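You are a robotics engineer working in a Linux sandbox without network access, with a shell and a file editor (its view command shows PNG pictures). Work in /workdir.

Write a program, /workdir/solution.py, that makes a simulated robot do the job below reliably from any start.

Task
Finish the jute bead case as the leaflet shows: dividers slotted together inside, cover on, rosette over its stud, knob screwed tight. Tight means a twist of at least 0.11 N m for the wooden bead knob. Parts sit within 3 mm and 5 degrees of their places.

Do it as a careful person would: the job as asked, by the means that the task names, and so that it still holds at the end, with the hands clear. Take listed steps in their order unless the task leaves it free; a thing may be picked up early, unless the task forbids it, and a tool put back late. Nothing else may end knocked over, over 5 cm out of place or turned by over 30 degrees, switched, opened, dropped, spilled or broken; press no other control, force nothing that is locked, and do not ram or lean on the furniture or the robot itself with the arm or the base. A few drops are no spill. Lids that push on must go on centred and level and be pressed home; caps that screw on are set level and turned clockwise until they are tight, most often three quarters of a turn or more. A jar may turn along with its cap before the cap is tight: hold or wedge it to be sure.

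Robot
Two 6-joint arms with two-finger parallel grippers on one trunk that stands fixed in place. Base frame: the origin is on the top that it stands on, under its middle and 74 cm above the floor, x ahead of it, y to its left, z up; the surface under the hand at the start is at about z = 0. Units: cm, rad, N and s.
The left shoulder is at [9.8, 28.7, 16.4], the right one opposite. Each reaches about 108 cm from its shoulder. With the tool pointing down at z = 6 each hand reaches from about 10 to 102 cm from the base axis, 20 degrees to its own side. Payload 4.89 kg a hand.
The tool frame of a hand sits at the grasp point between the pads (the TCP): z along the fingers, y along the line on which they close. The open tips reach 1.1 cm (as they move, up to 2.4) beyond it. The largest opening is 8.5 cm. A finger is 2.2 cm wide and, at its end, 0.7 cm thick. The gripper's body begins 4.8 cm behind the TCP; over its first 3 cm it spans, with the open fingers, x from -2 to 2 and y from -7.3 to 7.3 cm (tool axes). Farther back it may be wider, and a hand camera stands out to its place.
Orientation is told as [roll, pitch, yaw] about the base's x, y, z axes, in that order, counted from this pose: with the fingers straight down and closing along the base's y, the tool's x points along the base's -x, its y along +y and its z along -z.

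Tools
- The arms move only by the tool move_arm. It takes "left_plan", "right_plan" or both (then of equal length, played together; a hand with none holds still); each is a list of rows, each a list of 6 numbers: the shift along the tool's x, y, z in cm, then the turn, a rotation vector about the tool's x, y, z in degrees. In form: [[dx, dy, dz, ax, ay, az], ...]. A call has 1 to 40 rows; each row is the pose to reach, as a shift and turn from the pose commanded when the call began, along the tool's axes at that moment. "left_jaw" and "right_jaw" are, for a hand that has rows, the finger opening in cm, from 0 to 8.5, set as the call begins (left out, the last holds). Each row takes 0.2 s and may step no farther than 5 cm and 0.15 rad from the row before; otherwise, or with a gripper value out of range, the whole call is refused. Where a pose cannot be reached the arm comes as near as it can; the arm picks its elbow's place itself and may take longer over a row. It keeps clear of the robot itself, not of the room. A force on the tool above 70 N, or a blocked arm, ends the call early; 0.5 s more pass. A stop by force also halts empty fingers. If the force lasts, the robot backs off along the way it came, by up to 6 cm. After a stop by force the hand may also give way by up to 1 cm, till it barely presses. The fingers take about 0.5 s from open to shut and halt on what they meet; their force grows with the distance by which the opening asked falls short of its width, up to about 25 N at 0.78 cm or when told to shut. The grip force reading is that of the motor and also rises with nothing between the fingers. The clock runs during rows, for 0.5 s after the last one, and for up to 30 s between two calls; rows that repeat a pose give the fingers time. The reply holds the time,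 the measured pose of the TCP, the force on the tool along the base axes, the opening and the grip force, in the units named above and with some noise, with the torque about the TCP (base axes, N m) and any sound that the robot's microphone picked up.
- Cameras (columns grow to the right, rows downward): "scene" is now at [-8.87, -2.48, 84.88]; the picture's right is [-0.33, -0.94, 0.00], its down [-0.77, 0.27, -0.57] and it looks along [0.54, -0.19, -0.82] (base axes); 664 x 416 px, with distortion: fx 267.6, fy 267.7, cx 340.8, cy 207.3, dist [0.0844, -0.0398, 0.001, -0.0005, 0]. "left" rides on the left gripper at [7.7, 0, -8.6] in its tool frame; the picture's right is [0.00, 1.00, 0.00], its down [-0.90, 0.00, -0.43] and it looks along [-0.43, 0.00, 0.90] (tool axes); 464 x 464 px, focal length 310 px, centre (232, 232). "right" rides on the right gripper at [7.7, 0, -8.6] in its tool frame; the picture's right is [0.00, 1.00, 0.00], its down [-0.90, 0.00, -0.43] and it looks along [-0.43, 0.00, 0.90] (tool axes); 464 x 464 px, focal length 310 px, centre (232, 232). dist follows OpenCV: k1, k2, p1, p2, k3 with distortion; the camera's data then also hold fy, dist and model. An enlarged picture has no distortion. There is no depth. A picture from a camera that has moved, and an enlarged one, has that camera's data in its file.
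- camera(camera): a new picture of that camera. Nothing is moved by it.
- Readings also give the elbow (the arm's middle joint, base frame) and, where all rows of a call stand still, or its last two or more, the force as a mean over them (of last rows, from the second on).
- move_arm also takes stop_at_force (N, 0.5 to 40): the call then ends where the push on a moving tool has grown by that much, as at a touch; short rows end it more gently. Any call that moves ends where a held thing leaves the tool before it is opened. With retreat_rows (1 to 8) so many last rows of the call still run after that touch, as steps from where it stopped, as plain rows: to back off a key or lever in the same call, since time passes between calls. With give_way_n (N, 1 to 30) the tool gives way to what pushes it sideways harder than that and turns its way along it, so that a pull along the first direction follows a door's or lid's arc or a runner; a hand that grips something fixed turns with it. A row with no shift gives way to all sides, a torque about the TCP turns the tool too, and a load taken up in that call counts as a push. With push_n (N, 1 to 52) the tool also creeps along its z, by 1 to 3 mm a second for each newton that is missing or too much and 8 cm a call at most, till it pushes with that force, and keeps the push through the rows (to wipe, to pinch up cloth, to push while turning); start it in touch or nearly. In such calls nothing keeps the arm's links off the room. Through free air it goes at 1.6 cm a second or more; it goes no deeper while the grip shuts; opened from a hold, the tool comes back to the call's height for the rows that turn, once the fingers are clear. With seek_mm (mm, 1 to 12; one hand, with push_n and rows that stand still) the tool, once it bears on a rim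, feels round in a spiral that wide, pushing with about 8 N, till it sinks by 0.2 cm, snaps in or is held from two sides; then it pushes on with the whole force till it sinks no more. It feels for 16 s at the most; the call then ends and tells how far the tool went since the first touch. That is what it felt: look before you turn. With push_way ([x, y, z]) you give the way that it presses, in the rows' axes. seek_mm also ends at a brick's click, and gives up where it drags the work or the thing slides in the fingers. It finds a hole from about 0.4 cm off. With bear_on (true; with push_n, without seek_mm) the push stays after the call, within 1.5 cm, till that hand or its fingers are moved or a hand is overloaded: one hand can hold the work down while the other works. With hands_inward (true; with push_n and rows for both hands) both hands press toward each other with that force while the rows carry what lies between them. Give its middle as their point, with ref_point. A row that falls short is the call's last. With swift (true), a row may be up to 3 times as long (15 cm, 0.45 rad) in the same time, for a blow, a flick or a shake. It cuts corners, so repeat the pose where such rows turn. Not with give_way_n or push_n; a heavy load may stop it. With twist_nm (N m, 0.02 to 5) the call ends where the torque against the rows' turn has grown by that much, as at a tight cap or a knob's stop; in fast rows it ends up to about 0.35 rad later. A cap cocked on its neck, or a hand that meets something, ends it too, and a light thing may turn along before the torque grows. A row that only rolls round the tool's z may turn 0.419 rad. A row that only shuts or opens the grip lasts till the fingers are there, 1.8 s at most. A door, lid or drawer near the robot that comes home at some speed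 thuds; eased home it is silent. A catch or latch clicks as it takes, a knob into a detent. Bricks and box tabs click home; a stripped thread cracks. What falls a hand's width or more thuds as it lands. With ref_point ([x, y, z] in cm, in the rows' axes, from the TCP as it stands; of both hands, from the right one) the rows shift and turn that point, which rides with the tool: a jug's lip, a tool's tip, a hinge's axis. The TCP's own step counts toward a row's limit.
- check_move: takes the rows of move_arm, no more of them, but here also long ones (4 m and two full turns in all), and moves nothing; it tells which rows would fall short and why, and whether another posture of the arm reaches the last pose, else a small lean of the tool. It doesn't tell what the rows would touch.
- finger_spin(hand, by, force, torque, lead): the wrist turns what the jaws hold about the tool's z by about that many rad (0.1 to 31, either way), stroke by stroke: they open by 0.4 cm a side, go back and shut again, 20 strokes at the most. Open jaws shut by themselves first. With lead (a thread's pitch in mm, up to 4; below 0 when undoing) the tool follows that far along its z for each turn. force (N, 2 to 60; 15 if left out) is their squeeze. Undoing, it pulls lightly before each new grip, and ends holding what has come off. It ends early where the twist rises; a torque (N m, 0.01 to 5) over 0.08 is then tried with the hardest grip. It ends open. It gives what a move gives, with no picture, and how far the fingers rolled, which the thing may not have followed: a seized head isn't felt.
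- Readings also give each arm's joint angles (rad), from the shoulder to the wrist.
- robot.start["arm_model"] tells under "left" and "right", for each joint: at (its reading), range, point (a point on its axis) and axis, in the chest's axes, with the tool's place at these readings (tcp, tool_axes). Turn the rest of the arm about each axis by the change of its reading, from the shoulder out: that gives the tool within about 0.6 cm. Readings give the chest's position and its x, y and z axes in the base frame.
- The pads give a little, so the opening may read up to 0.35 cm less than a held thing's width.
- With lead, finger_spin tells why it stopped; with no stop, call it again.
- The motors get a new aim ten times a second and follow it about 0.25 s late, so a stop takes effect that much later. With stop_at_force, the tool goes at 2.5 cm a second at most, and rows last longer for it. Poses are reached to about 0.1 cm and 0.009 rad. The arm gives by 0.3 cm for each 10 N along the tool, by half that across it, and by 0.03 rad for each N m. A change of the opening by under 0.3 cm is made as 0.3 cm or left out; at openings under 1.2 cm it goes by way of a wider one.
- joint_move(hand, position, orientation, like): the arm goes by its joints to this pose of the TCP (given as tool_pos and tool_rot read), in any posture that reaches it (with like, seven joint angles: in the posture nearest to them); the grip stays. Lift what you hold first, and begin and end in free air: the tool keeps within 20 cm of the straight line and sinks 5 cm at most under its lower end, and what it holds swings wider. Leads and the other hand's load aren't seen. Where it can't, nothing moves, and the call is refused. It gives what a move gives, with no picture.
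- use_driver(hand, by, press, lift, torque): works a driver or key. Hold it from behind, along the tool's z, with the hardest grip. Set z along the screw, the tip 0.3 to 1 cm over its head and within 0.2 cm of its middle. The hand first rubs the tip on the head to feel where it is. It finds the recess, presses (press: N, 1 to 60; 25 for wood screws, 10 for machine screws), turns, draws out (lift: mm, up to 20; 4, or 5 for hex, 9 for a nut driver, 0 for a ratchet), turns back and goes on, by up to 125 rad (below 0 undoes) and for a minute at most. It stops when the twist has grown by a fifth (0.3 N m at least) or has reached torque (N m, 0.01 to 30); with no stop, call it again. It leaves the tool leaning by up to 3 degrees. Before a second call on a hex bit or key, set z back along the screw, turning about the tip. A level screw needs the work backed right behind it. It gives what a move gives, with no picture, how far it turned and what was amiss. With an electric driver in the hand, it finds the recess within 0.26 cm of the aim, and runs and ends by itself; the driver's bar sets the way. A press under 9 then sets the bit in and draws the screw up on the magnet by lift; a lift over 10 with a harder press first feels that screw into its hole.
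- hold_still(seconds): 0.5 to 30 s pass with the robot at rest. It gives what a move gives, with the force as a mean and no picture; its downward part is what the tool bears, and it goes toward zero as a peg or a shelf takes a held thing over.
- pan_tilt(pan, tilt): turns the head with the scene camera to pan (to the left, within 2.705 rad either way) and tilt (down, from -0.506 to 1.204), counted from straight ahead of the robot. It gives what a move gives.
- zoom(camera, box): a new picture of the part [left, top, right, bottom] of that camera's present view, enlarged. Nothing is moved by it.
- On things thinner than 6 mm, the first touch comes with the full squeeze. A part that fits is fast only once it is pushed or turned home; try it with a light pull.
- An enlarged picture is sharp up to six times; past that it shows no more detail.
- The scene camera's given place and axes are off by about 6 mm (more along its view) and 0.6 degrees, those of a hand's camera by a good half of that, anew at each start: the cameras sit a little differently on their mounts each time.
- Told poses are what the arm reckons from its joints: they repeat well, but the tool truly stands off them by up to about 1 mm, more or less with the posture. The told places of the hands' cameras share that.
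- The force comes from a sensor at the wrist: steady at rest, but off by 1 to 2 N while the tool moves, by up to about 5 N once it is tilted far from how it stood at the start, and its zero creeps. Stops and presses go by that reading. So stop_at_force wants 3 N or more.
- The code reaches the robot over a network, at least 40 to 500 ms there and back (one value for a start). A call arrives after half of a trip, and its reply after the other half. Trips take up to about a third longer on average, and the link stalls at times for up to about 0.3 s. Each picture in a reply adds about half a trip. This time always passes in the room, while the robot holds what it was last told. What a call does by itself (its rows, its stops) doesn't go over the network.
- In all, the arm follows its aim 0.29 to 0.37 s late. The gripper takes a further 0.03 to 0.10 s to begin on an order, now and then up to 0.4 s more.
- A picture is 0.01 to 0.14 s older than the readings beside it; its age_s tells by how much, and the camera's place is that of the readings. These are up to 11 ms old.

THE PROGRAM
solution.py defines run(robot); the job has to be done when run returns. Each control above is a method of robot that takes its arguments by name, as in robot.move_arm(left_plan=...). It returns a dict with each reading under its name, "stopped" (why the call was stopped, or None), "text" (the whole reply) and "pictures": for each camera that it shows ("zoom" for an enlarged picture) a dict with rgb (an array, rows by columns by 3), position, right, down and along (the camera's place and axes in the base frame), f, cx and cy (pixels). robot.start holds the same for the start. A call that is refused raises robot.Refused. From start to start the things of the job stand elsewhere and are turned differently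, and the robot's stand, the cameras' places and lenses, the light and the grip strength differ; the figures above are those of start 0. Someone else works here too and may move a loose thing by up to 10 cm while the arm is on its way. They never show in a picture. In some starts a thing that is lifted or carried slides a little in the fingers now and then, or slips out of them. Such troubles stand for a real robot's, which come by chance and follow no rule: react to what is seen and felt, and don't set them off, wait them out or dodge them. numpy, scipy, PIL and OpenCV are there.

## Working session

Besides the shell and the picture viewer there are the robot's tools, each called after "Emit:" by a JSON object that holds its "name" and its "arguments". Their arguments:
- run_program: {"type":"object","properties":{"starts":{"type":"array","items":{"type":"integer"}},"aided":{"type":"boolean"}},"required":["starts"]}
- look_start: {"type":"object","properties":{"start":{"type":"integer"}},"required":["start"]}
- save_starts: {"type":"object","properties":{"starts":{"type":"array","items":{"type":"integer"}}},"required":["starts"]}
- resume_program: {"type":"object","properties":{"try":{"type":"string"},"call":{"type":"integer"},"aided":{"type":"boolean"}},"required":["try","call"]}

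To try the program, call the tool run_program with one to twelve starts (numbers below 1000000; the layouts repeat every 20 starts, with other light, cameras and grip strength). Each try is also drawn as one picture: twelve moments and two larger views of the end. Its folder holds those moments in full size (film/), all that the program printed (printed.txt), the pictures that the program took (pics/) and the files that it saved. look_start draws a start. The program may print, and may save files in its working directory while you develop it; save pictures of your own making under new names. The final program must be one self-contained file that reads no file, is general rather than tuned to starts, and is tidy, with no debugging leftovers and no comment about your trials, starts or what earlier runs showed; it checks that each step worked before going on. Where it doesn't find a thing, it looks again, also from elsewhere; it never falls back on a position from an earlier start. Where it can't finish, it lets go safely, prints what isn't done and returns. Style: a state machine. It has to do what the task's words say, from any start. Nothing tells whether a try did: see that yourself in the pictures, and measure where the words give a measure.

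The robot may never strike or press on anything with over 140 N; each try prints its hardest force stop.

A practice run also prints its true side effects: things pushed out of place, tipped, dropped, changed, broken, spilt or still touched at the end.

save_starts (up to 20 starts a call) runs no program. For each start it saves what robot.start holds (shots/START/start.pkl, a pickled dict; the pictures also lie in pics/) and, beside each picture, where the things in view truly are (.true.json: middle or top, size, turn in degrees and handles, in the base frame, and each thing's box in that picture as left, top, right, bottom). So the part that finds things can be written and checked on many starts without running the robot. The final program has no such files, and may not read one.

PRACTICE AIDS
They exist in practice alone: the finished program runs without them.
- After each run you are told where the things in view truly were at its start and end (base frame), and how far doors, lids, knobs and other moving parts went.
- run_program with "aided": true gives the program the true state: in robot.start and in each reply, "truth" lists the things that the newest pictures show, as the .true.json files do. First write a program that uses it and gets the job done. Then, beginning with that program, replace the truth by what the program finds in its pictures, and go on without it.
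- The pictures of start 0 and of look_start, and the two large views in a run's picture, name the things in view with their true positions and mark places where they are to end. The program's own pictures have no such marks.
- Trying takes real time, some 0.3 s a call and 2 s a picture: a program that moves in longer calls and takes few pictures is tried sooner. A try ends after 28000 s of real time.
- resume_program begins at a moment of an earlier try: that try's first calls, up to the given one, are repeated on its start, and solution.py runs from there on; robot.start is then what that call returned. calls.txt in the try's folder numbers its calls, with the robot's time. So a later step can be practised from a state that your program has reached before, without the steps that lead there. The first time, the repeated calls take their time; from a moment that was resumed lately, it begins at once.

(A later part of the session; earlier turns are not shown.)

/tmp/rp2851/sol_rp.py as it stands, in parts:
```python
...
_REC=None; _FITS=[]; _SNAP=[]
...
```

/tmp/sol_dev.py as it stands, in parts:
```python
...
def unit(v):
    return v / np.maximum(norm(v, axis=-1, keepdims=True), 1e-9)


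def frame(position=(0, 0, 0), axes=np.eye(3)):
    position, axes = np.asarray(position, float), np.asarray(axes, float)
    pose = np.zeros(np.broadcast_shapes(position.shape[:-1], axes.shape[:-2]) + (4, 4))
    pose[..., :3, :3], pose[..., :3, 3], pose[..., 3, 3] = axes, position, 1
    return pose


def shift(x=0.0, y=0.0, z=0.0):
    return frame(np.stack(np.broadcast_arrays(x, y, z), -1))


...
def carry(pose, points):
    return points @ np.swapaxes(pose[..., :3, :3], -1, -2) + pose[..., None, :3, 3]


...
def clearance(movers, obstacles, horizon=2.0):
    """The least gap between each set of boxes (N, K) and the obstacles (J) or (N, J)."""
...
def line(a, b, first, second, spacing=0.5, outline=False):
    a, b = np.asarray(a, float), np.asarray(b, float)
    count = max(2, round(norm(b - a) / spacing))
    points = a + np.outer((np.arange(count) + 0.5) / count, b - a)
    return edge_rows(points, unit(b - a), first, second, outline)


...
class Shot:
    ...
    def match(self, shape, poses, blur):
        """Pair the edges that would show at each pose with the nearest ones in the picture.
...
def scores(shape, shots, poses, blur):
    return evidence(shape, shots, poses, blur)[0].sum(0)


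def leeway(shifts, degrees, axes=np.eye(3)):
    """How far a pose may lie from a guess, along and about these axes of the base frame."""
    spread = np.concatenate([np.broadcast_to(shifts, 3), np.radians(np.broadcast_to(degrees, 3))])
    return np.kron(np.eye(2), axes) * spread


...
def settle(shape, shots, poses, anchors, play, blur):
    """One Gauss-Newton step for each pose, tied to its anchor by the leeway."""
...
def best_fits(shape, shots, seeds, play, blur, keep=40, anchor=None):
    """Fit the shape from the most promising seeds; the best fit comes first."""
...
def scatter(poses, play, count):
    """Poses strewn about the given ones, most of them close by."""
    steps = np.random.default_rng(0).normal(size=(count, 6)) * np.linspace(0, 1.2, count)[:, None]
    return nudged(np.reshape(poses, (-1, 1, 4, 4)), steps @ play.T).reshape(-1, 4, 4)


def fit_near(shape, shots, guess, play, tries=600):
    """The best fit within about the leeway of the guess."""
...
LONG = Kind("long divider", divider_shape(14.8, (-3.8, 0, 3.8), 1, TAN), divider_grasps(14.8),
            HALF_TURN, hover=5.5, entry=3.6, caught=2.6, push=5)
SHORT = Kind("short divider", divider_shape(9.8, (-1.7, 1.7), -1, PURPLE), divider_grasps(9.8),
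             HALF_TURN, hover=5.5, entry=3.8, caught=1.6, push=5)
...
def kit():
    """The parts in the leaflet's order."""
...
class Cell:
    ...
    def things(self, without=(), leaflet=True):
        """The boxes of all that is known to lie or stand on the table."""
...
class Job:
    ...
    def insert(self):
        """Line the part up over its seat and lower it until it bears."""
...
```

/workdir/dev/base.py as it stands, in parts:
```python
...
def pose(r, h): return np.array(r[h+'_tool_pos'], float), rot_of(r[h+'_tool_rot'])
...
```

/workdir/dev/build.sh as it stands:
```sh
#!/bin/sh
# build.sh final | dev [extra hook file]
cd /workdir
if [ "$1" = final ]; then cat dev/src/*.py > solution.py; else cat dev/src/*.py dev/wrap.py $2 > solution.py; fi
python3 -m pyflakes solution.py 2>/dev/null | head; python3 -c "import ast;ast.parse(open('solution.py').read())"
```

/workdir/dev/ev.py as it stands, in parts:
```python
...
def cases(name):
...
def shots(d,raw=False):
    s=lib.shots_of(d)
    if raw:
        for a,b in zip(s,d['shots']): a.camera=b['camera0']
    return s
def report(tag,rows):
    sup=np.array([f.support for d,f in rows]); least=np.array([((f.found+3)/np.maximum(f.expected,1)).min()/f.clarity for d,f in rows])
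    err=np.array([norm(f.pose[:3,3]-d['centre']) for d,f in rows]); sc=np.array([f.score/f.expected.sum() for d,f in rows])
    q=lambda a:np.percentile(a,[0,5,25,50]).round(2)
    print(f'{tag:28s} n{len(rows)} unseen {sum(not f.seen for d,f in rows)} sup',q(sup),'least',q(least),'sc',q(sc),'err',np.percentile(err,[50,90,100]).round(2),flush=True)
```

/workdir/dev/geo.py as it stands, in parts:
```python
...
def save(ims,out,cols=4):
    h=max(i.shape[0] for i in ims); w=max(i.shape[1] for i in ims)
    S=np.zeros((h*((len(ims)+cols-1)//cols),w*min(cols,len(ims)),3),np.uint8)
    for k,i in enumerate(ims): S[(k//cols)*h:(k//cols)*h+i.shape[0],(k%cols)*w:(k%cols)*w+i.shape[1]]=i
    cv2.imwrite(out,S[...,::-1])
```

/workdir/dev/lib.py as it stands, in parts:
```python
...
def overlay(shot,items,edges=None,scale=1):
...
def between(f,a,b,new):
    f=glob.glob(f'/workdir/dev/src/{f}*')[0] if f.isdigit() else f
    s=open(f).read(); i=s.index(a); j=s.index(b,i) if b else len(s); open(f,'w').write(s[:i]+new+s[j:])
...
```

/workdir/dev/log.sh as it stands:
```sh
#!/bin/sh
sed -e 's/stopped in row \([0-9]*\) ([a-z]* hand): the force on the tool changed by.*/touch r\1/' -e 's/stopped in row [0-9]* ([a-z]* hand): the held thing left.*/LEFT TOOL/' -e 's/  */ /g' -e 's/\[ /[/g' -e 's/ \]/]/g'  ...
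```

```bash
cd /workdir && cat > /tmp/e.py <<'E'
import sys; sys.path.insert(0,'dev')
from lib import sub,between
between('20','''        """Enough of the edges are found, and neither''','''

def evidence''','''        """Enough edges are found, and neither the colour nor half of the shots speak against it."""
        agreeing = self.found + 3 > 0.45 * self.clarity * self.expected
        return (self.support > 0.62 and self.stained < 0.4
                and np.sum(~agreeing) < np.sum(agreeing & (self.found > 5)))
''')
E
python3 /tmp/e.py; cat runs/0{2[0-6],34}_*/log.txt | grep Setback | sed 's/[0-9.]* cm/N cm/' | sort | uniq -c | sort -rn | head -40; ls -d runs/0{2[0-6],34}_* | wc -l; grep -l -E '(rosette|cover) slipped' runs/*/log.txt
```

```text
     31 Setback: the short divider has left its place
     26 Setback: the long divider has left its place
     18 Setback: the long divider slipped out of the left hand
     16 Setback: the short divider slipped out of the left hand
     11 Setback: the place for the cover is not seen
     11 Setback: the long divider stuck N cm over its seat
     10 Setback: no hand can get at the short divider
      5 Setback: there is no way to a spot for the rosette
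      5 Setback: no hand can get at the rosette
      5 Setback: no hand can get at the long divider
      4 Setback: the long divider is no longer where it was seen
      4 Setback: the knob is not seen in the hand
      4 Setback: the cover is no longer where it was seen
      3 Setback: the rosette is not seen in its place
      3 Setback: the rosette has left its place
      3 Setback: the left arm was stopped on its way
      3 Setback: the knob is not seen in its place
      3 Setback: the fingers did not get hold of the short divider
      3 Setback: the cover stuck N cm over its seat
      2 Setback: the rosette has turned in the hand
      2 Setback: the knob stuck N cm over its seat
      2 Setback: the knob slipped out of the right hand
      2 Setback: the fingers did not get hold of the knob
      1 Setback: the short divider stuck N cm over its seat
      1 Setback: the short divider is no longer where it was seen
      1 Setback: the other hand can't get a view of the rosette
      1 Setback: the long divider is not seen in the hand
      1 Setback: the long divider is not seen in its place
      1 Setback: the knob is not seen all the way down
      1 Setback: the knob has left its place
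      1 Setback: the fingers did not get hold of the long divider
      1 Setback: the fingers did not get hold of the cover
      1 Setback: the cover is not seen in its place
      1 Setback: the cover has left its place
      1 Setback: the case was not seen well enough to calibrate a camera
59
```

```bash
cd /workdir && for f in runs/0{2[0-6],34}_*/log.txt; do awk -v f=$(basename $(dirname $f)) '/^\[/{st=$1} /left the tool/{p=$0} /slipped out/{match(p,/\[[^]]*\]/); pos=substr(p,RSTART,RLENGTH); match(p,/row [0-9]*/); print f,st,$3,pos,substr(p,RSTART,RLENGTH); p=""}' $f; done | awk '{k=$2; c[k]++; if(k!="[close]") print} END{for(k in c) print k,c[k]}'
```

```text
020_start4 [carry_over] long [29.28, 5.48, 11.48] row 16
020_start5 [insert] long [30.75, 0.52, 11.62] row 2
024_start28 [hand_over] short [20.58, 13.44, 11.54] row 10
025_start28 [carry_over] knob [20.51, -19.92, 14.2] row 3
026_start37 [carry_over] long [32.84, 10.06, 11.45] row 9
034_start53 [set_down] short [30.12, 17.32, 13.16] row 7
[insert] 1
[hand_over] 1
[carry_over] 3
[close] 30
[set_down] 1
```

```bash
cd /workdir && cat > dev/hook_drop.py <<'E'

_NOW=[None,None]; _PLAN=None
def _onstate(j,nm):
    global _PLAN
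    _NOW[:]=j,nm
    if _PLAN is None:
        rng=np.random.default_rng(int(abs(np.sum(_REC.start['pictures']['left']['position'])*1e4+np.sum(_REC.start['pictures']['left']['rgb']))))
        _PLAN=_plan(rng); print('PLAN',_PLAN)
def _plan(rng):
    P={int(rng.integers(5)):('carry_over',rng.choice([0.8,0.9,1,1]))}
    for i in (5,6,7): P[i]=[('carry_over',0),('carry_over',0),('carry_over',rng.uniform(.3,1)),('insert',1)][rng.integers(4)]
    return P
def _before(s,name,kw):
    j,nm=_NOW; h=j and j.holder
    if name!='move_arm' or not h or h.side+'_plan' not in kw: return
    i=j.cell.parts.index(h.part); p=_PLAN.get(i)
    if not p or p[0]!=nm: return
    del _PLAN[i]; key,jaw=h.side+'_plan',h.side+'_jaw'; k=int(p[1]*len(kw[key])); print('INJECT',i,p)
    if k: s._r.move_arm(**{key:kw[key][:k]})
    s._r.move_arm(**{key:[[0]*6]*3,jaw:h.grasp.opening+.5})
    kw.clear(); kw.update({key:[[0]*6]*4,jaw:h.grasp.closed})
E
dev/build.sh dev dev/hook_drop.py
```

```text
(no output)
```

Emit:
{"name": "run_program", "arguments": {"starts": [54,55,56,57,58,59], "aided": true}}

```text
start 54: the program ran to its end; ended at 1376 s after 1003 calls; force stops 0; side effects: none; picture: runs/035_start54/film.png
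truly, at the start (base frame, cm): long card divider middle [27.5, 9.0, 2.8], turned 0.0 degrees; long card divider middle [27.5, 14.5, 2.8], turned 0.0 degrees; short card divider middle [27.5, 20.0, 2.8], turned 0.0 degrees; short card divider middle [27.5, 25.5, 2.8], turned 0.0 degrees; short card divider middle [27.5, 31.0, 2.8], turned 0.0 degrees; bead case cover middle [27.5, -26.0, 3.2], turned -90.0 degrees; pierced rosette middle [15.3, -34.4, 1.1], turned -4.0 degrees; wooden bead knob middle [30.7, -46.0, 1.1], turned 174.0 degrees; bead case leaflet middle [54.0, -5.1, 13.3], turned -97.0 degrees; jute bead case middle [27.5, -4.5, 3.5], turned -90.0 degrees; project board middle [27.5, -4.5, 1.4], turned -90.0 degrees
truly, at the end (base frame, cm): long card divider middle [12.6, 5.3, 2.5], turned -4.0 degrees; long card divider middle [12.3, 1.9, 2.5], turned -4.0 degrees; short card divider middle [27.4, -6.8, 1.6], turned -1.0 degrees; short card divider middle [27.4, 0.9, 2.6], turned 0.0 degrees; short card divider middle [27.4, -2.6, 1.6], turned -1.0 degrees; bead case cover middle [27.5, -25.9, 3.2], turned -90.0 degrees; wooden bead knob middle [30.7, -46.0, 1.1], turned 174.0 degrees; bead case leaflet middle [54.0, -5.1, 13.3], turned -97.0 degrees; jute bead case middle [27.4, -4.5, 3.5], turned -90.0 degrees
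setbacks 15 | Not done: short divider, cover, rosette, knob.

start 55: the program ran to its end; ended at 845 s after 391 calls; force stops 0; side effects: none; picture: runs/035_start55/film.png
truly, at the start (base frame, cm): long card divider middle [27.5, 19.0, 2.8], turned 0.0 degrees; long card divider middle [27.5, 24.5, 2.8], turned 0.0 degrees; short card divider middle [27.5, 30.0, 2.8], turned 0.0 degrees; short card divider middle [27.5, 35.5, 2.8], turned 0.0 degrees; short card divider middle [27.5, 41.0, 2.8], turned 0.0 degrees; bead case cover middle [30.6, -16.2, 3.2], turned -111.0 degrees; pierced rosette middle [24.0, -35.9, 0.5], turned 114.0 degrees; wooden bead knob middle [18.4, -6.8, 1.9], turned -105.0 degrees; bead case leaflet middle [53.2, 15.6, 13.3], turned -83.0 degrees; jute bead case middle [27.5, 5.5, 3.5], turned -90.0 degrees; project board middle [27.5, 5.5, 1.4], turned -90.0 degrees
truly, at the end (base frame, cm): long card divider middle [29.2, 5.6, 3.3], turned 90.0 degrees; long card divider middle [25.8, 5.6, 3.3], turned -90.0 degrees; short card divider middle [27.5, 1.8, 3.3], turned 0.0 degrees; short card divider middle [27.5, 5.6, 3.3], turned 0.0 degrees; short card divider middle [27.5, 9.4, 3.3], turned 0.0 degrees; bead case cover middle [27.5, 5.6, 7.7], turned -90.0 degrees; pierced rosette middle [27.5, 5.6, 8.3], turned 17.0 degrees; wooden bead knob middle [27.5, 5.6, 9.8], turned -123.0 degrees; bead case leaflet middle [53.2, 15.6, 13.3], turned -83.0 degrees; jute bead case middle [27.5, 5.5, 3.5], turned -90.0 degrees; project board middle [27.5, 5.5, 1.4], turned -90.0 degrees
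setbacks 4 | The bead case is finished.

start 56: the program ran to its end; ended at 1483 s after 915 calls; force stops 0; side effects: none; picture: runs/035_start56/film.png
truly, at the start (base frame, cm): long card divider middle [32.5, 4.0, 2.8], turned 0.0 degrees; long card divider middle [32.5, 9.5, 2.8], turned 0.0 degrees; short card divider middle [32.5, 15.0, 2.8], turned 0.0 degrees; short card divider middle [32.5, 20.5, 2.8], turned 0.0 degrees; short card divider middle [32.5, 26.0, 2.8], turned 0.0 degrees; bead case cover middle [34.1, -25.7, 3.2], turned -178.0 degrees; pierced rosette middle [24.8, -44.8, 1.4], turned 87.0 degrees; wooden bead knob middle [38.1, -42.1, 1.9], turned 92.0 degrees; bead case leaflet middle [58.8, -15.7, 13.3], turned -90.0 degrees; jute bead case middle [32.5, -9.5, 3.5], turned -90.0 degrees; project board middle [32.5, -9.5, 1.4], turned -90.0 degrees
truly, at the end (base frame, cm): long card divider middle [22.8, -1.0, 4.0], turned -77.0 degrees; long card divider middle [19.6, -1.8, 3.3], turned -77.0 degrees; short card divider middle [32.5, -15.5, 1.1], turned 0.0 degrees; short card divider middle [32.5, 20.5, 2.8], turned 0.0 degrees; short card divider middle [32.5, 26.0, 2.8], turned 0.0 degrees; bead case cover middle [34.1, -25.7, 3.2], turned -178.0 degrees; pierced rosette middle [24.8, -44.8, 1.4], turned 87.0 degrees; wooden bead knob middle [38.1, -42.1, 1.9], turned 92.0 degrees; bead case leaflet middle [58.8, -15.7, 13.3], turned -90.0 degrees; project board middle [32.5, -9.5, 1.4], turned -90.0 degrees
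setbacks 8 | Not done: short divider, short divider, short divider, cover, rosette, knob.

start 57: the program ran to its end; ended at 881 s after 426 calls; force stops 0; side effects: none; picture: runs/035_start57/film.png
truly, at the start (base frame, cm): long card divider middle [32.5, 14.0, 2.8], turned 0.0 degrees; long card divider middle [32.5, 19.5, 2.8], turned 0.0 degrees; short card divider middle [32.5, 25.0, 2.8], turned 0.0 degrees; short card divider middle [32.5, 30.5, 2.8], turned 0.0 degrees; short card divider middle [32.5, 36.0, 2.8], turned 0.0 degrees; bead case cover middle [32.5, -21.0, 3.2], turned -90.0 degrees; pierced rosette middle [21.1, -39.2, 1.1], turned 84.0 degrees; wooden bead knob middle [42.9, -23.7, 1.9], turned 149.0 degrees; bead case leaflet middle [58.7, -4.5, 13.3], turned -84.0 degrees; jute bead case middle [32.5, 0.5, 3.5], turned -90.0 degrees; project board middle [32.5, 0.5, 1.4], turned -90.0 degrees
truly, at the end (base frame, cm): long card divider middle [34.2, 0.6, 3.3], turned -89.0 degrees; long card divider middle [30.8, 0.6, 3.3], turned -89.0 degrees; short card divider middle [32.5, -3.2, 3.3], turned 1.0 degrees; short card divider middle [32.5, 0.6, 3.3], turned 2.0 degrees; short card divider middle [32.4, 4.4, 3.3], turned 1.0 degrees; bead case cover middle [32.5, 0.6, 7.7], turned -89.0 degrees; pierced rosette middle [32.5, 0.6, 8.3], turned 3.0 degrees; wooden bead knob middle [32.5, 0.6, 9.8], turned 139.0 degrees
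setbacks 6 | The bead case is finished.

start 58: the program ran to its end; ended at 793 s after 485 calls; force stops 0; side effects: none; picture: runs/035_start58/film.png
truly, at the start (base frame, cm): long card divider middle [32.5, 14.0, 2.8], turned 0.0 degrees; long card divider middle [32.5, 19.5, 2.8], turned 0.0 degrees; short card divider middle [32.5, 25.0, 2.8], turned 0.0 degrees; short card divider middle [32.5, 30.5, 2.8], turned 0.0 degrees; short card divider middle [32.5, 36.0, 2.8], turned 0.0 degrees; bead case cover middle [33.8, -18.4, 3.2], turned -151.0 degrees; pierced rosette middle [23.0, -35.0, 1.4], turned -175.0 degrees; wooden bead knob middle [39.1, -34.1, 1.9], turned 46.0 degrees; bead case leaflet middle [59.3, 4.0, 13.3], turned -86.0 degrees; jute bead case middle [32.5, 0.5, 3.5], turned -90.0 degrees; project board middle [32.5, 0.5, 1.4], turned -90.0 degrees
truly, at the end (base frame, cm): long card divider middle [15.0, -1.9, 2.4], turned -27.0 degrees; long card divider middle [13.3, -4.8, 1.9], turned -26.0 degrees; short card divider middle [17.5, -5.0, 2.3], turned 61.0 degrees; short card divider middle [14.2, -3.3, 2.2], turned 61.0 degrees; short card divider middle [32.5, 36.0, 2.8], turned 0.0 degrees; bead case cover middle [33.8, -18.4, 3.2], turned -151.0 degrees; pierced rosette middle [23.0, -35.1, 1.4], turned -175.0 degrees; wooden bead knob middle [39.1, -34.1, 1.9], turned 46.0 degrees; jute bead case middle [32.5, 0.4, 3.5], turned -90.0 degrees; project board middle [32.5, 0.4, 1.4], turned -90.0 degrees; bead case leaflet middle [59.3, 4.0, 13.3], turned -86.0 degrees
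setbacks 5 |    #483 check left hand would fall short: row 20 (row 20: joint 6 at its end (1 is at the shoulder); short by 1.6 cm and 3.4

start 59: the program ran to its end; ended at 545 s after 325 calls; force stops 0; side effects: none; picture: runs/035_start59/film.png
truly, at the start (base frame, cm): long card divider middle [32.5, 14.0, 2.8], turned 0.0 degrees; long card divider middle [32.5, 19.5, 2.8], turned 0.0 degrees; short card divider middle [32.5, 25.0, 2.8], turned 0.0 degrees; short card divider middle [32.5, 30.5, 2.8], turned 0.0 degrees; short card divider middle [32.5, 36.0, 2.8], turned 0.0 degrees; bead case cover middle [36.0, -20.2, 3.2], turned -105.0 degrees; pierced rosette middle [9.8, -27.1, 0.5], turned 133.0 degrees; wooden bead knob middle [44.6, -32.6, 1.4], turned 165.0 degrees; bead case leaflet middle [56.4, 1.3, 13.3], turned -86.0 degrees; jute bead case middle [32.5, 0.5, 3.5], turned -90.0 degrees; project board middle [32.5, 0.5, 1.4], turned -90.0 degrees
truly, at the end (base frame, cm): long card divider middle [33.9, 0.5, 3.3], turned -90.0 degrees; long card divider middle [30.5, 0.5, 3.3], turned -90.0 degrees; short card divider middle [31.5, 22.3, 1.5], turned 0.0 degrees; short card divider middle [32.0, 30.5, 2.8], turned 0.0 degrees; short card divider middle [32.0, 36.0, 2.8], turned 0.0 degrees; bead case cover middle [35.8, -20.2, 3.2], turned -104.0 degrees; pierced rosette middle [9.8, -27.1, 0.5], turned 133.0 degrees; wooden bead knob middle [44.6, -32.6, 1.4], turned 164.0 degrees
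setbacks 2 | Not done: short divider, short divider, short divider, cover, rosette, knob.
```

```bash
cd /workdir && grep -h -E 'PLAN|INJECT' runs/035_start59/log.txt; W=165 dev/log.sh runs/035_start59 | awk '/Setback/&&!p{p=1} p' | grep -v -E 'measure|check |is seen|review jute' | head -48; tail -3 runs/035_start58/log.txt | cut -c1-150
```

```text
PLAN {3: ('carry_over', np.float64(1.0)), 5: ('carry_over', 0), 6: ('carry_over', 0.8320629057237463), 7: ('carry_over', 0.986122854525836)}
Setback: the short divider slipped out of the left hand
[note_drop] [search]  #121 f23 spot [75, 50, 32, 32, 30, 29] short x3 sup 0.87 st 0.00 [21 49 38]/[52 69 59] sc 75 [32.79 22.4 1.56] tilt 106.6 yaw 179.9 ERR [0.09 0
 #127 f24 spot [56, 48] short x2 sup 0.91 st 0.00 [49 37]/[70 67] sc 56 [32.94 22.41 1.9] tilt 108.1 yaw -179.9 ERR [0.24 0.11 0.3] T 108 yaw 0
[reach] [close]  #130 f25 close short x1 sup 1.16 st 0.00 [48]/[60] sc 34 [32.8 22.58 1.89] tilt 108.1 yaw -179.6 ERR [0.1 0.28 0.29] T 108 yaw 0
 #134 left [38.25, 24.68, 14.0] F [0.3, -0.1, -0.4] w 0.0 LEFT TOOL
Setback: the short divider slipped out of the left hand
[note_drop] [search]  #143 f26 spot [77, 77, 45, 37, 27] short x3 sup 0.84 st 0.00 [40 39 34]/[65 64 66] sc 77 [33.51 23.2 1.92] tilt 106.7 yaw 168.2 ERR [0.01 0.1 0
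 #149 f27 spot [54] short x2 sup 0.82 st 0.00 [37 49]/[72 76] sc 55 [33.47 23.05 1.94] tilt 105.4 yaw 168.4 ERR [-0.03 -0.05 0.14] T 108 yaw -11
 #152 f28 spot [74] short x3 sup 0.78 st 0.00 [40 32 47]/[73 76 71] sc 75 [33.47 23.08 1.93] tilt 109.8 yaw 168.3 ERR [-0.03 -0.02 0.13] T 108 yaw -11
 #156 f29 spot [84] short x4 sup 0.73 st 0.00 [38 22 49 36]/[73 77 72 64] sc 85 [33.46 23.14 1.86] tilt 106.7 yaw 168.2 ERR [-0.04 0.04 0.06] T 108 yaw -11
[reach] [shove]  #160 left [38.18, 22.75, 3.29] F [-0.1, -0.8, -0.4] w 0.0 touch r13
[find] [search]  #176 f31 spot [58, 57, 44, 35, 31, 25] short x3 sup 0.77 st 0.00 [24 32 36]/[49 68 51] sc 59 [32.2 22.36 1.55] tilt 103.2 yaw 179.8 ERR [0.2 0.06 0.
 #182 f32 spot [50, 38] short x2 sup 0.91 st 0.00 [35 43]/[55 67] sc 51 [31.96 22.26 1.56] tilt 106.0 yaw 179.7 ERR [-0.04 -0.04 0.06] T 106 yaw 0
[reach] [shove]  #185 left [38.69, 21.71, 3.3] F [-0.3, -0.8, 1.3] w 0.0 touch r10
 #186 left [38.11, 21.79, 3.31] F [0.5, -0.1, 0.0] w 0.0 touch r6
[find] [search]  #202 f34 spot [56, 41, 38, 35, 28, 22] short x3 sup 0.68 st 0.02 [33 29 39]/[74 75 65] sc 57 [32.03 22.29 1.9] tilt 95.4 yaw -0.2 ERR [0.13 -0.01 0.
 #208 f35 spot [66, 1] short x2 sup 1.05 st 0.00 [45 51]/[60 70] sc 66 [31.83 22.32 1.49] tilt 105.5 yaw -0.2 ERR [-0.07 0.02 -0.01] T 106 yaw 0
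[reach] [shove]  #211 left [38.35, 22.32, 3.3] F [0.5, -0.6, -0.1] w 0.0 touch r10
 #212 left [37.88, 22.32, 3.3] F [0.4, -0.1, -0.4] w 0.0 touch r5
[find] [search]  #228 f37 spot [55, 48, 36, 35, 35, 23] short x3 sup 0.63 st 0.00 [35 35 29]/[75 71 79] sc 55 [31.65 22.4 1.94] tilt 88.7 yaw -0.2 ERR [-0.15 0.1 0.4
 #234 f38 spot [49, 13] short x2 sup 0.98 st 0.00 [24 47]/[44 60] sc 49 [31.76 22.29 1.51] tilt 106.1 yaw -0.2 ERR [-0.04 -0.01 0.01] T 106 yaw 0
[reach] [shove]  #237 left [38.58, 21.66, 3.31] F [0.5, -0.1, 1.0] w 0.0 touch r10
 #238 left [37.85, 21.83, 3.31] F [0.6, -0.7, -0.5] w 0.0 touch r6
[find] [search]  #254 f40 spot [51, 46, 45, 39, 31, 21] short x3 sup 0.71 st 0.00 [24 21 42]/[42 71 61] sc 52 [31.7 22.36 1.59] tilt 105.2 yaw 179.7 ERR [0. 0.06 0.0
 #260 f41 spot [61, 38] short x2 sup 0.93 st 0.00 [42 50]/[67 76] sc 61 [31.64 22.29 1.46] tilt 105.5 yaw 179.9 ERR [-0.06 -0.01 -0.04] T 106 yaw 0
[reach] [shove]  #263 left [38.23, 22.25, 3.3] F [0.7, -0.6, 0.3] w 0.0 touch r10
 #264 left [37.73, 22.27, 3.3] F [-0.2, -0.5, 0.4] w 0.0 touch r5
[find] [search]  #280 f43 spot [53, 52, 46, 38, 36, 34] short x3 sup 0.64 st 0.00 [33 21 40]/[62 68 79] sc 54 [31.78 22.54 1.65] tilt 89.8 yaw -179.8 ERR [0.18 0.24 
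 #286 f44 spot [58, 17, 12] short x2 sup 1.06 st 0.00 [26 58]/[44 68] sc 59 [31.53 22.27 1.56] tilt 106.1 yaw -179.9 ERR [-0.07 -0.03 0.06] T 106 yaw 0
[reach] [shove]  #290 left [37.7, 21.8, 3.31] F [0.6, -0.4, -0.2] w 0.0 touch r6
[find] [search]  #306 f46 spot [57, 41, 39, 31, 27, 16] short x3 sup 0.76 st 0.00 [22 29 41]/[42 72 60] sc 58 [31.74 22.36 1.59] tilt 102.9 yaw 0.1 ERR [0.24 0.06 0.
 #312 f47 spot [48, 48] short x2 sup 0.89 st 0.00 [31 45]/[62 60] sc 49 [31.52 22.3 1.5] tilt 107.9 yaw 0.4 ERR [0.02 0. 0.] T 106 yaw 0
[reach] [shove]  #316 left [38.16, 21.78, 3.29] F [0.4, -0.1, 0.1] w 0.0 touch r3
[finish] Not done: short divider, short divider, short divider, cover, rosette, knob.
   #481 check left hand would fall short: row 16 (row 16: joint 6 at its end (1 is at the shoulder); short by 1.5 cm and 3.4
   #482 check left hand would fall short: row 20 (row 20: joint 6 at its end (1 is at the shoulder); short by 1.5 cm and 3.4
   #483 check left hand would fall short: row 20 (row 20: joint 6 at its end (1 is at the shoulder); short by 1.6 cm and 3.4
```

```bash
cd /workdir && export OMP_NUM_THREADS=1; ls -d runs/035_start5{9,5,7} | xargs -P2 -n1 python3 dev/grab.py >/dev/null 2>&1; rm /tmp/cases_long.pkl /tmp/cases_short.pkl; cat > /tmp/t.py <<'E'
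import sys; sys.path.insert(0,'/workdir/dev')
from ev import *
ims=[]
for name in ('short','long'):
  shape=dict(long=LONG.shape,short=SHORT.shape)[name]
  for d in cases(name):
    e=d['pose'][:3,3]-d['centre']
    if d['tag'].startswith('spot') and norm(e)>0.25 and len(d['shots'])==2:
        print(name,d['id'],e.round(2))
        if len(ims)<8 and d['id'] in('59:24','53:28','53:37','53:17'): ims+=[lib.overlay(s,[(shape,d['pose'])]) for s in shots(d)]
lib.save(ims,'pics/a.png',4)
E
python3 /tmp/t.py
```

```text
short 45:40 [ 0.09 -0.    0.27]
short 46:27 [0.03 0.13 0.31]
short 53:28 [0.09 0.04 0.36]
short 53:37 [-0.27 -0.02  0.29]
short 59:24 [0.24 0.11 0.3 ]
long 45:17 [ 0.06 -0.17  0.24]
long 50:18 [ 0.03 -0.25 -0.2 ]
long 53:17 [ 0.07 -0.04  0.25]
```

View /workdir/pics/a.png

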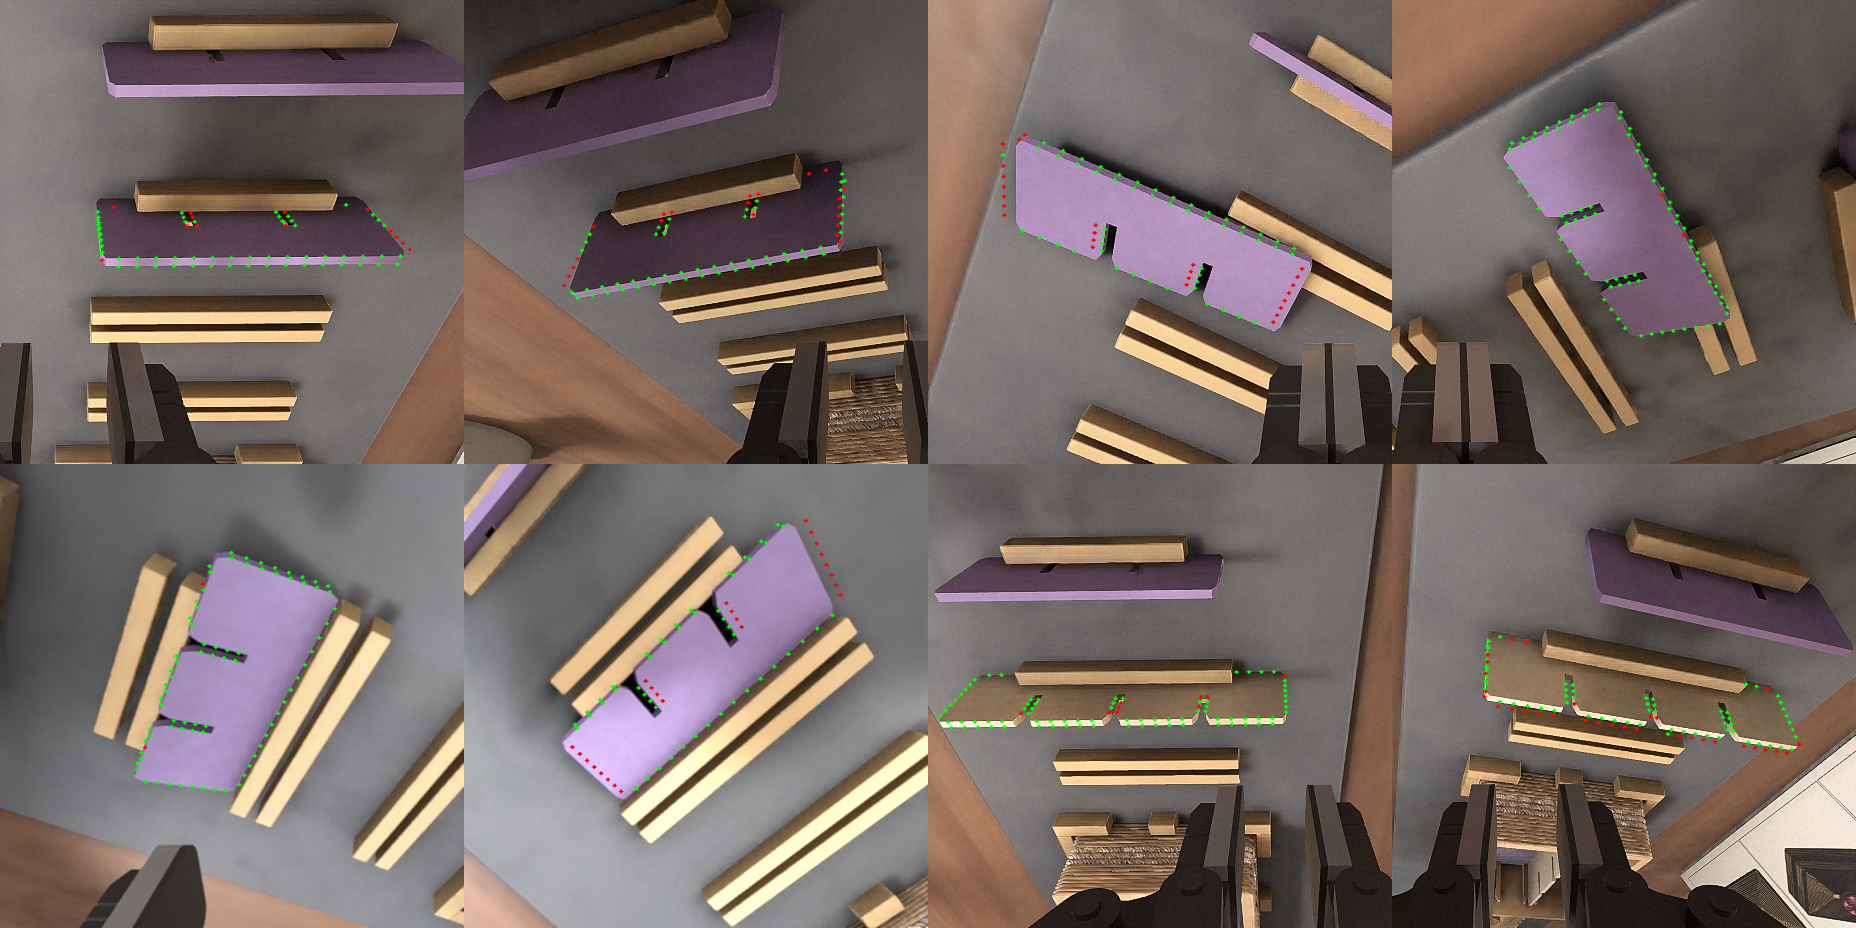

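```bash
cd /workdir && cat > /tmp/t.py <<'E'
import sys; sys.path.insert(0,'/workdir/dev')
from ev import *
import time
def sighted(shape,sh,best,play,anchor,n=2):
    for _ in range(n):
        rays=unit(np.array([s.eye for s in sh])-best.pose[:3,3])
        seeds=frame(np.concatenate([np.outer([-.6,-.4,-.2,.2,.4,.6],r) for r in rays]))@best.pose
        best=max([best]+best_fits(shape,sh,seeds,play,0.12,24,anchor)[:1],key=lambda f:f.score)
    return best
def wide(shape,sh,best,play,anchor):
    seeds=scatter(best.pose,leeway(0.25,4),40)
    return max([best]+best_fits(shape,sh,seeds,play,0.2,40,anchor)[:1],key=lambda f:f.score)
name=sys.argv[1]
shape=dict(long=LONG.shape,short=SHORT.shape)[name]; R={k:[] for k in('base','true','ray','wide','both')}; T=0
for d in cases(name):
    if not d['tag'].startswith('spot'): continue
    sh=shots(d); play=leeway(0.4,10); b=best_fits(shape,sh,d['pose'][None],play,0.04,1)[0]
    R['base'].append((d,b))
    R['true'].append((d,max(b,fit_near(shape,sh,frame(d['centre'],d['pose'][:3,:3]),leeway(0.06,3),300),key=lambda f:f.score)))
    t=time.time(); R['ray'].append((d,sighted(shape,sh,b,play,None,1))); T+=time.time()-t
    R['wide'].append((d,wide(shape,sh,b,play,None)))
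    R['both'].append((d,sighted(shape,sh,R['wide'][-1][1],play,None,1)))
for k,v in R.items(): report(name+' '+k+' %.1f'%np.mean([f.score for d,f in v]),v)
print(T/len(v))
E
export OMP_NUM_THREADS=1; (python3 /tmp/t.py long > /tmp/a.log & python3 /tmp/t.py short > /tmp/b.log; wait); cat /tmp/a.log /tmp/b.log
```

```text
long base 66.6               n58 unseen 0 sup [0.65 0.69 0.81 0.93] least [0.31 0.39 0.76 0.91] sc [0.25 0.28 0.37 0.44] err [0.1  0.22 0.32]
long true 66.6               n58 unseen 0 sup [0.65 0.69 0.81 0.93] least [0.31 0.39 0.73 0.9 ] sc [0.25 0.28 0.37 0.44] err [0.1  0.22 0.32]
long ray 66.8                n58 unseen 0 sup [0.65 0.69 0.81 0.93] least [0.31 0.4  0.81 0.91] sc [0.25 0.28 0.36 0.44] err [0.1  0.25 0.35]
long wide 67.0               n58 unseen 0 sup [0.65 0.69 0.81 0.94] least [0.31 0.42 0.81 0.92] sc [0.25 0.28 0.36 0.44] err [0.1  0.26 0.35]
long both 67.0               n58 unseen 0 sup [0.65 0.69 0.81 0.94] least [0.31 0.42 0.81 0.92] sc [0.25 0.28 0.36 0.44] err [0.1  0.26 0.35]
0.04304426702959784
short base 54.1              n75 unseen 0 sup [0.64 0.72 0.86 0.93] least [0.21 0.47 0.81 0.94] sc [0.25 0.3  0.39 0.43] err [0.1  0.28 0.39]
short true 54.2              n75 unseen 0 sup [0.64 0.72 0.86 0.93] least [0.21 0.47 0.81 0.94] sc [0.25 0.3  0.39 0.43] err [0.1  0.28 0.39]
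short ray 54.6               n75 unseen 0 sup [0.64 0.73 0.86 0.93] least [0.26 0.49 0.81 0.93] sc [0.25 0.31 0.39 0.43] err [0.1  0.29 0.56]
short wide 54.6              n75 unseen 0 sup [0.64 0.74 0.86 0.93] least [0.21 0.49 0.81 0.95] sc [0.25 0.31 0.39 0.43] err [0.1  0.28 0.41]
short both 54.7              n75 unseen 0 sup [0.64 0.73 0.87 0.93] least [0.26 0.49 0.81 0.95] sc [0.25 0.31 0.39 0.44] err [0.1  0.29 0.56]
0.04128267923990885
```

```bash
cd /workdir && cat > /tmp/t.py <<'E'
import sys; sys.path.insert(0,'/workdir/dev')
from ev import *
name=sys.argv[1]
shape=dict(long=LONG.shape,short=SHORT.shape)[name]; R={}
half=shape.boxes[0,0,0]
rim=np.vstack([line(np.array([a[0],.15*s,a[1]]),np.array([b[0],.15*s,b[1]]),s*Y,s*Y,0.4) for s in(1,-1) for e in (1,-1) for a,b in[((e*(half-.15),-1.5),(e*(half-.15),1.5))]])
s2=replace(shape,skin=np.vstack([shape.skin,rim]))
e=shape.edges.copy(); k=np.abs((e[:,6:9]*e[:,9:12]).sum(1))<0.5; e[k,12]=1; s3=replace(shape,edges=e)
for d in cases(name):
    if not d['tag'].startswith(sys.argv[2]): continue
    sh=shots(d); play=leeway(0.4,10); p=d['pose']
    rays=unit(np.array([s.eye for s in sh])-p[:3,3])
    seeds=np.concatenate([frame(np.concatenate([np.outer([-.6,-.4,-.2,.2,.4,.6],r) for r in rays]))@p,scatter(p,leeway(0.25,4),40)])
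    F=best_fits(shape,sh,seeds,play,0.15,99); P=np.array([f.pose for f in F])
    def loose(shape,t):
        tot=0
        for s in sh:
            Q=P
            for b in (.1,.07,.04,.04): Q,_=settle(shape,[s],Q,P,leeway(t,0.05),b)
            tot=tot+scores(shape,[s],Q,0.04)
        return tot
    Q=P
    for b in (.1,.1,.1): Q,_=settle(shape,sh,Q,P,play,b)
    Q3=P
    for b in (.1,.1,.1): Q3,_=settle(s3,sh,Q3,P,play,b)
    for k,sc,PP in (('base',scores(shape,sh,P,.04),P),('b.1',scores(shape,sh,P,.1),P),('b.1 settled',scores(shape,sh,Q,.1),Q),('loose.02',loose(shape,.02),P),('skin',scores(s2,sh,P,.04),P),('skin.1',scores(s2,sh,Q,.1),Q),('outl',scores(s3,sh,P,.04),P),('outl.1',scores(s3,sh,Q3,.1),Q3),('both.1',scores(s3,sh,Q,.1)+scores(s2,sh,Q,.1),Q)):
        R.setdefault(k,[]).append(norm(PP[sc.argmax(),:3,3]-d['centre']))
for k,v in R.items(): print(name,f'{k:12s}',np.percentile(v,[50,75,90,95,100]).round(2),np.sum(np.array(v)>.22))
E
export OMP_NUM_THREADS=1; (python3 /tmp/t.py long spot > /tmp/a.log & python3 /tmp/t.py short spot > /tmp/b.log; wait); cat /tmp/a.log /tmp/b.log
```

```text
long base         [0.1  0.15 0.25 0.29 0.38] 8
long b.1          [0.1  0.14 0.21 0.24 0.29] 5
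long b.1 settled  [0.09 0.14 0.18 0.24 0.29] 5
long loose.02     [0.1  0.15 0.25 0.3  0.32] 8
long skin         [0.1  0.15 0.25 0.29 0.38] 8
long skin.1       [0.09 0.14 0.18 0.24 0.29] 5
long outl         [0.1  0.14 0.29 0.4  0.55] 8
long outl.1       [0.11 0.15 0.21 0.31 0.38] 5
long both.1       [0.1  0.14 0.18 0.24 0.29] 5
short base         [0.1  0.19 0.3  0.39 0.56] 12
short b.1          [0.1  0.16 0.24 0.3  0.38] 8
short b.1 settled  [0.1  0.15 0.23 0.29 0.38] 9
short loose.02     [0.1  0.18 0.29 0.36 0.56] 11
short skin         [0.1  0.19 0.32 0.39 0.56] 14
short skin.1       [0.1  0.15 0.22 0.28 0.35] 8
short outl         [0.12 0.19 0.29 0.38 0.54] 15
short outl.1       [0.11 0.16 0.24 0.39 0.55] 9
short both.1       [0.09 0.16 0.23 0.33 0.47] 9
```

```bash
cd /workdir && cat > /tmp/t.py <<'E'
import sys; sys.path.insert(0,'/workdir/dev')
from ev import *
shape=SHORT.shape; ims=[]
for d in cases('short'):
    if d['id'] in('59:24','53:37','53:28','46:27'):
        sh=shots(d); p=frame(d['centre'],d['pose'][:3,:3])
        f=best_fits(shape,sh,scatter(p,leeway(.05,3),300),leeway((.05,.05,.003),5),.1,30,p)[0]
        print(d['id'],'joint',f.score.round(),scores(shape,sh,d['pose'][None],.04).round(),f.found.round(),f.expected.round(),(f.pose[:3,3]-d['centre']).round(2))
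        for s,raw in zip(sh,d['shots']):
            g=fit_near(shape,[s],f.pose,leeway((.2,.2,.002),.05)); print('   ',(g.pose[:3,3]-d['centre']).round(2),g.found.round(),(raw['camera']-raw['camera0'])[:3,3].round(2),unit(s.eye-d['centre']).round(2))
            if d['id'] in('59:24','53:37'): ims.append(lib.overlay(s,[(shape,f.pose)],shape))
lib.save(ims,'pics/a.png',4)
E
python3 /tmp/t.py
```

```text
46:27 joint 33.0 [47.] [35. 21.] [54. 57.] [0.   0.01 0.  ]
    [0.01 0.01 0.  ] [35.] [0. 0. 0.] [-0.3   0.54  0.78]
    [-0.04 -0.14  0.  ] [36.] [0. 0. 0.] [0.44 0.65 0.62]
53:28 joint 27.0 [43.] [38. 12.] [53. 57.] [ 0.04 -0.02  0.  ]
    [ 0.07 -0.02  0.  ] [40.] [0. 0. 0.] [-0.3   0.52  0.8 ]
    [ 0.08 -0.17  0.  ] [29.] [0. 0. 0.] [0.44 0.63 0.64]
53:37 joint 35.0 [60.] [37. 29.] [65. 71.] [ 0.01 -0.04  0.  ]
    [ 0.04 -0.06  0.  ] [40.] [0. 0. 0.] [0.07 0.42 0.91]
    [-0.03  0.02  0.  ] [31.] [0. 0. 0.] [-0.62  0.02  0.78]
59:24 joint 47.0 [56.] [33. 46.] [70. 67.] [ 0.02  0.03 -0.  ]
    [ 0.02  0.1  -0.  ] [52.] [0. 0. 0.] [0.62 0.03 0.79]
    [-0.02  0.02 -0.  ] [48.] [0. 0. 0.] [-0.1   0.26  0.96]
```

View /workdir/pics/a.png

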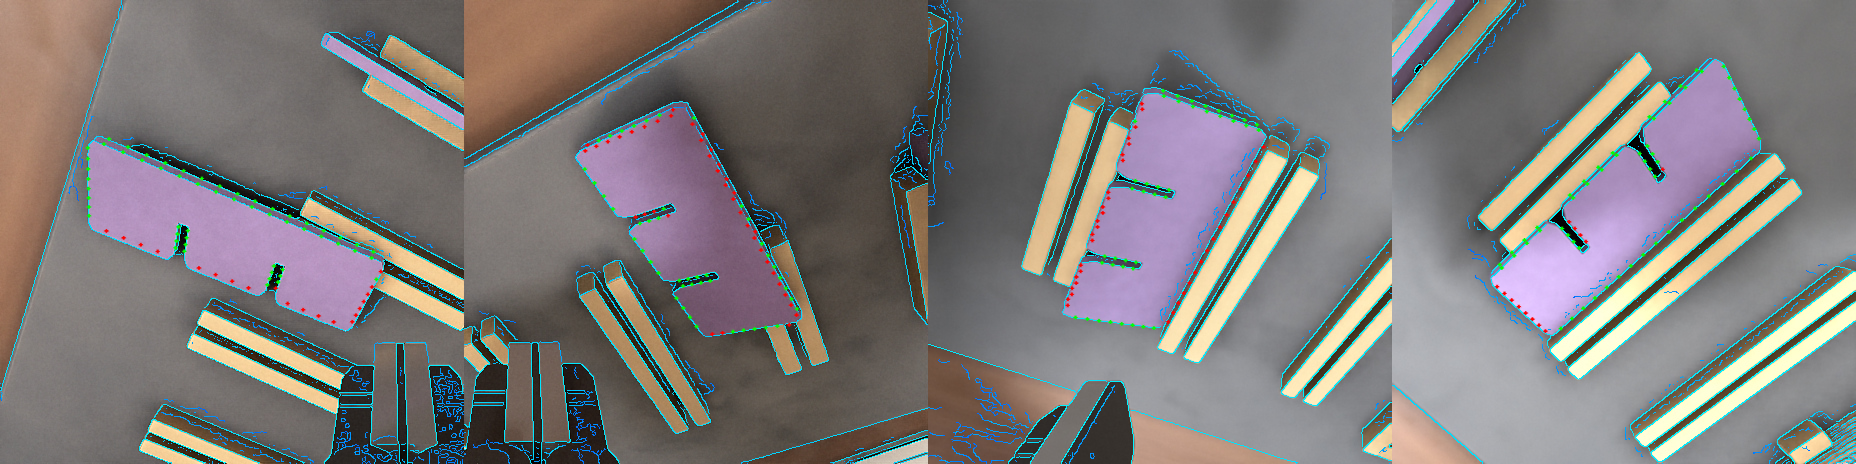

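```bash
cd /workdir && cat > /tmp/t.py <<'E'
import sys; sys.path.insert(0,'/workdir/dev')
from ev import *
for name,shape in (('short',SHORT.shape),('long',LONG.shape)):
  R={}; G={}
  for d in cases(name):
    if not d['tag'].startswith('spot'): continue
    p=frame(d['centre'],d['pose'][:3,:3])
    for s in shots(d):
        g=best_fits(shape,[s],scatter(p,leeway(.15,2),200),leeway(.4,4),.1,10,p)[0]
        if g.support>.95 and g.expected[0]>50:
            R.setdefault(d['id'][:2],[]).append(norm(g.pose[:3,3]-s.eye)-norm(d['centre']-s.eye))
            n,pt,ac,gap,q,c,l=s.match(shape,g.pose[None],0.08); loc=carry(inv(g.pose),pt); a=ac@g.pose[:3,:3]
            for (x,y,z),aa,gg,qq in zip(loc,a,gap,q):
                if qq>.2:
                    if abs(abs(z)-1.9)<.01:
                        if abs(aa[2])>.6: G.setdefault('z',[]).append(gg/aa[2]*np.sign(z))
                    elif abs(aa[0])>.6: G.setdefault('x%.2f'%abs(x),[]).append(gg/aa[0]*np.sign(x))
  print(name,{k:round(float(np.median(v)),2) for k,v in R.items()},{k:round(float(np.median(v)),3) for k,v in G.items()})
E
python3 /tmp/t.py
```

```text
short {'42': -0.09, '43': -0.12, '44': -0.1, '45': -0.1, '46': -0.07, '47': -0.09, '48': -0.08, '49': -0.08, '50': -0.11, '51': -0.09, '52': -0.08, '53': -0.06, '55': -0.11, '57': -0.1, '59': -0.17} {'z': 0.002, 'x4.90': 0.005, 'x1.86': -0.0, 'x1.54': -0.012}
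long {'42': -0.13, '43': -0.18, '44': -0.13, '45': -0.15, '46': -0.08, '47': -0.13, '48': -0.11, '49': -0.1, '50': -0.13, '51': -0.12, '52': -0.08, '53': -0.07, '55': -0.12, '57': -0.09, '59': -0.12} {'x7.40': 0.003, 'x3.96': 0.009, 'x3.64': -0.015, 'x0.16': 0.018, 'z': 0.005}
```

```bash
cd /workdir && cat >> dev/ev.py <<'E'
def cell_of(d):
    c=Cell.__new__(Cell); c.parts=kit(); c.cover=c.parts[5]; c.board=d['board']; c.leaflet=d['leaflet']
    for q,po,dn in zip(c.parts,d['poses'],d['done']): q.pose=po; q.done=dn
    return c
E
cat > /tmp/t.py <<'E'
import sys; sys.path.insert(0,'/workdir/dev')
from ev import *
import time
def grounded(cell,part,shots,pose,add=0.06):
    shape=replace(part.kind.shape,roughness=0.1)
    poses=scatter(pose,leeway((0.1,0.1,0.3),2.5),3000)
    free=poses[clearance(poses[:,None]@shape.boxes,cell.things([part]),0)>-0.1]
    if not len(free): return pose
    lowest=shift(z=add)@free[free[:,2,3].argmin()]
    return fit_near(shape,shots,lowest,leeway((0.25,0.25,0.01),3),300).pose
for name in sys.argv[1:]:
  R={}; T=0
  for d in cases(name):
    if not d['tag'].startswith('spot') or d['part'] is None or len(d['shots'])!=2: continue
    sh=shots(d,d['top']); c=cell_of(d); t=time.time(); g=grounded(c,c.parts[d['part']],sh,d['pose']); T+=time.time()-t
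    for k,p in (('base',d['pose']),('ground',g)): R.setdefault(k,[]).append(p[:3,3]-d['centre'])
    if norm(R['ground'][-1])>.22: print('  ',d['id'],R['base'][-1].round(2),R['ground'][-1].round(2),d['centre'])
  for k,v in R.items(): print(name,f'{k:8s}',len(v),np.percentile(norm(v,axis=1),[50,75,90,95,100]).round(2),'z',np.percentile(np.array(v)[:,2],[0,10,50,90,100]).round(2),round(T/len(v),2))
E
export OMP_NUM_THREADS=1; (python3 /tmp/t.py long rosette > /tmp/a.log & python3 /tmp/t.py short knob > /tmp/b.log; wait); cat /tmp/a.log /tmp/b.log
```

```text
long base     41 [0.08 0.12 0.18 0.26 0.32] z [-0.2   0.01  0.04  0.1   0.25] 0.42
long ground   41 [0.06 0.1  0.13 0.14 0.17] z [-0.06 -0.03 -0.02  0.    0.08] 0.42
rosette base     22 [0.09 0.16 0.19 0.2  0.25] z [0.   0.   0.07 0.15 0.23] 0.32
rosette ground   22 [0.06 0.11 0.13 0.16 0.2 ] z [-0.1  -0.08 -0.01  0.    0.1 ] 0.32
short base     57 [0.09 0.15 0.22 0.35 0.4 ] z [-0.17 -0.03  0.05  0.21  0.36] 0.37
short ground   57 [0.07 0.1  0.11 0.13 0.2 ] z [-0.17 -0.05 -0.02  0.01  0.04] 0.37
   42:64 [-0.04  0.01 -0.  ] [ 0.04 -0.53  0.58] [32.7 -4.6 10.4]
   50:69 [-0.15 -0.06  0.01] [ 0.15 -0.33  0.58] [32.6 -9.5 10.4]
knob base     35 [0.12 0.13 0.15 0.17 0.3 ] z [-0.22 -0.    0.05  0.11  0.14] 0.21
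knob ground   35 [0.1  0.13 0.17 0.32 0.79] z [-0.06 -0.05  0.02  0.13  0.58] 0.21
```

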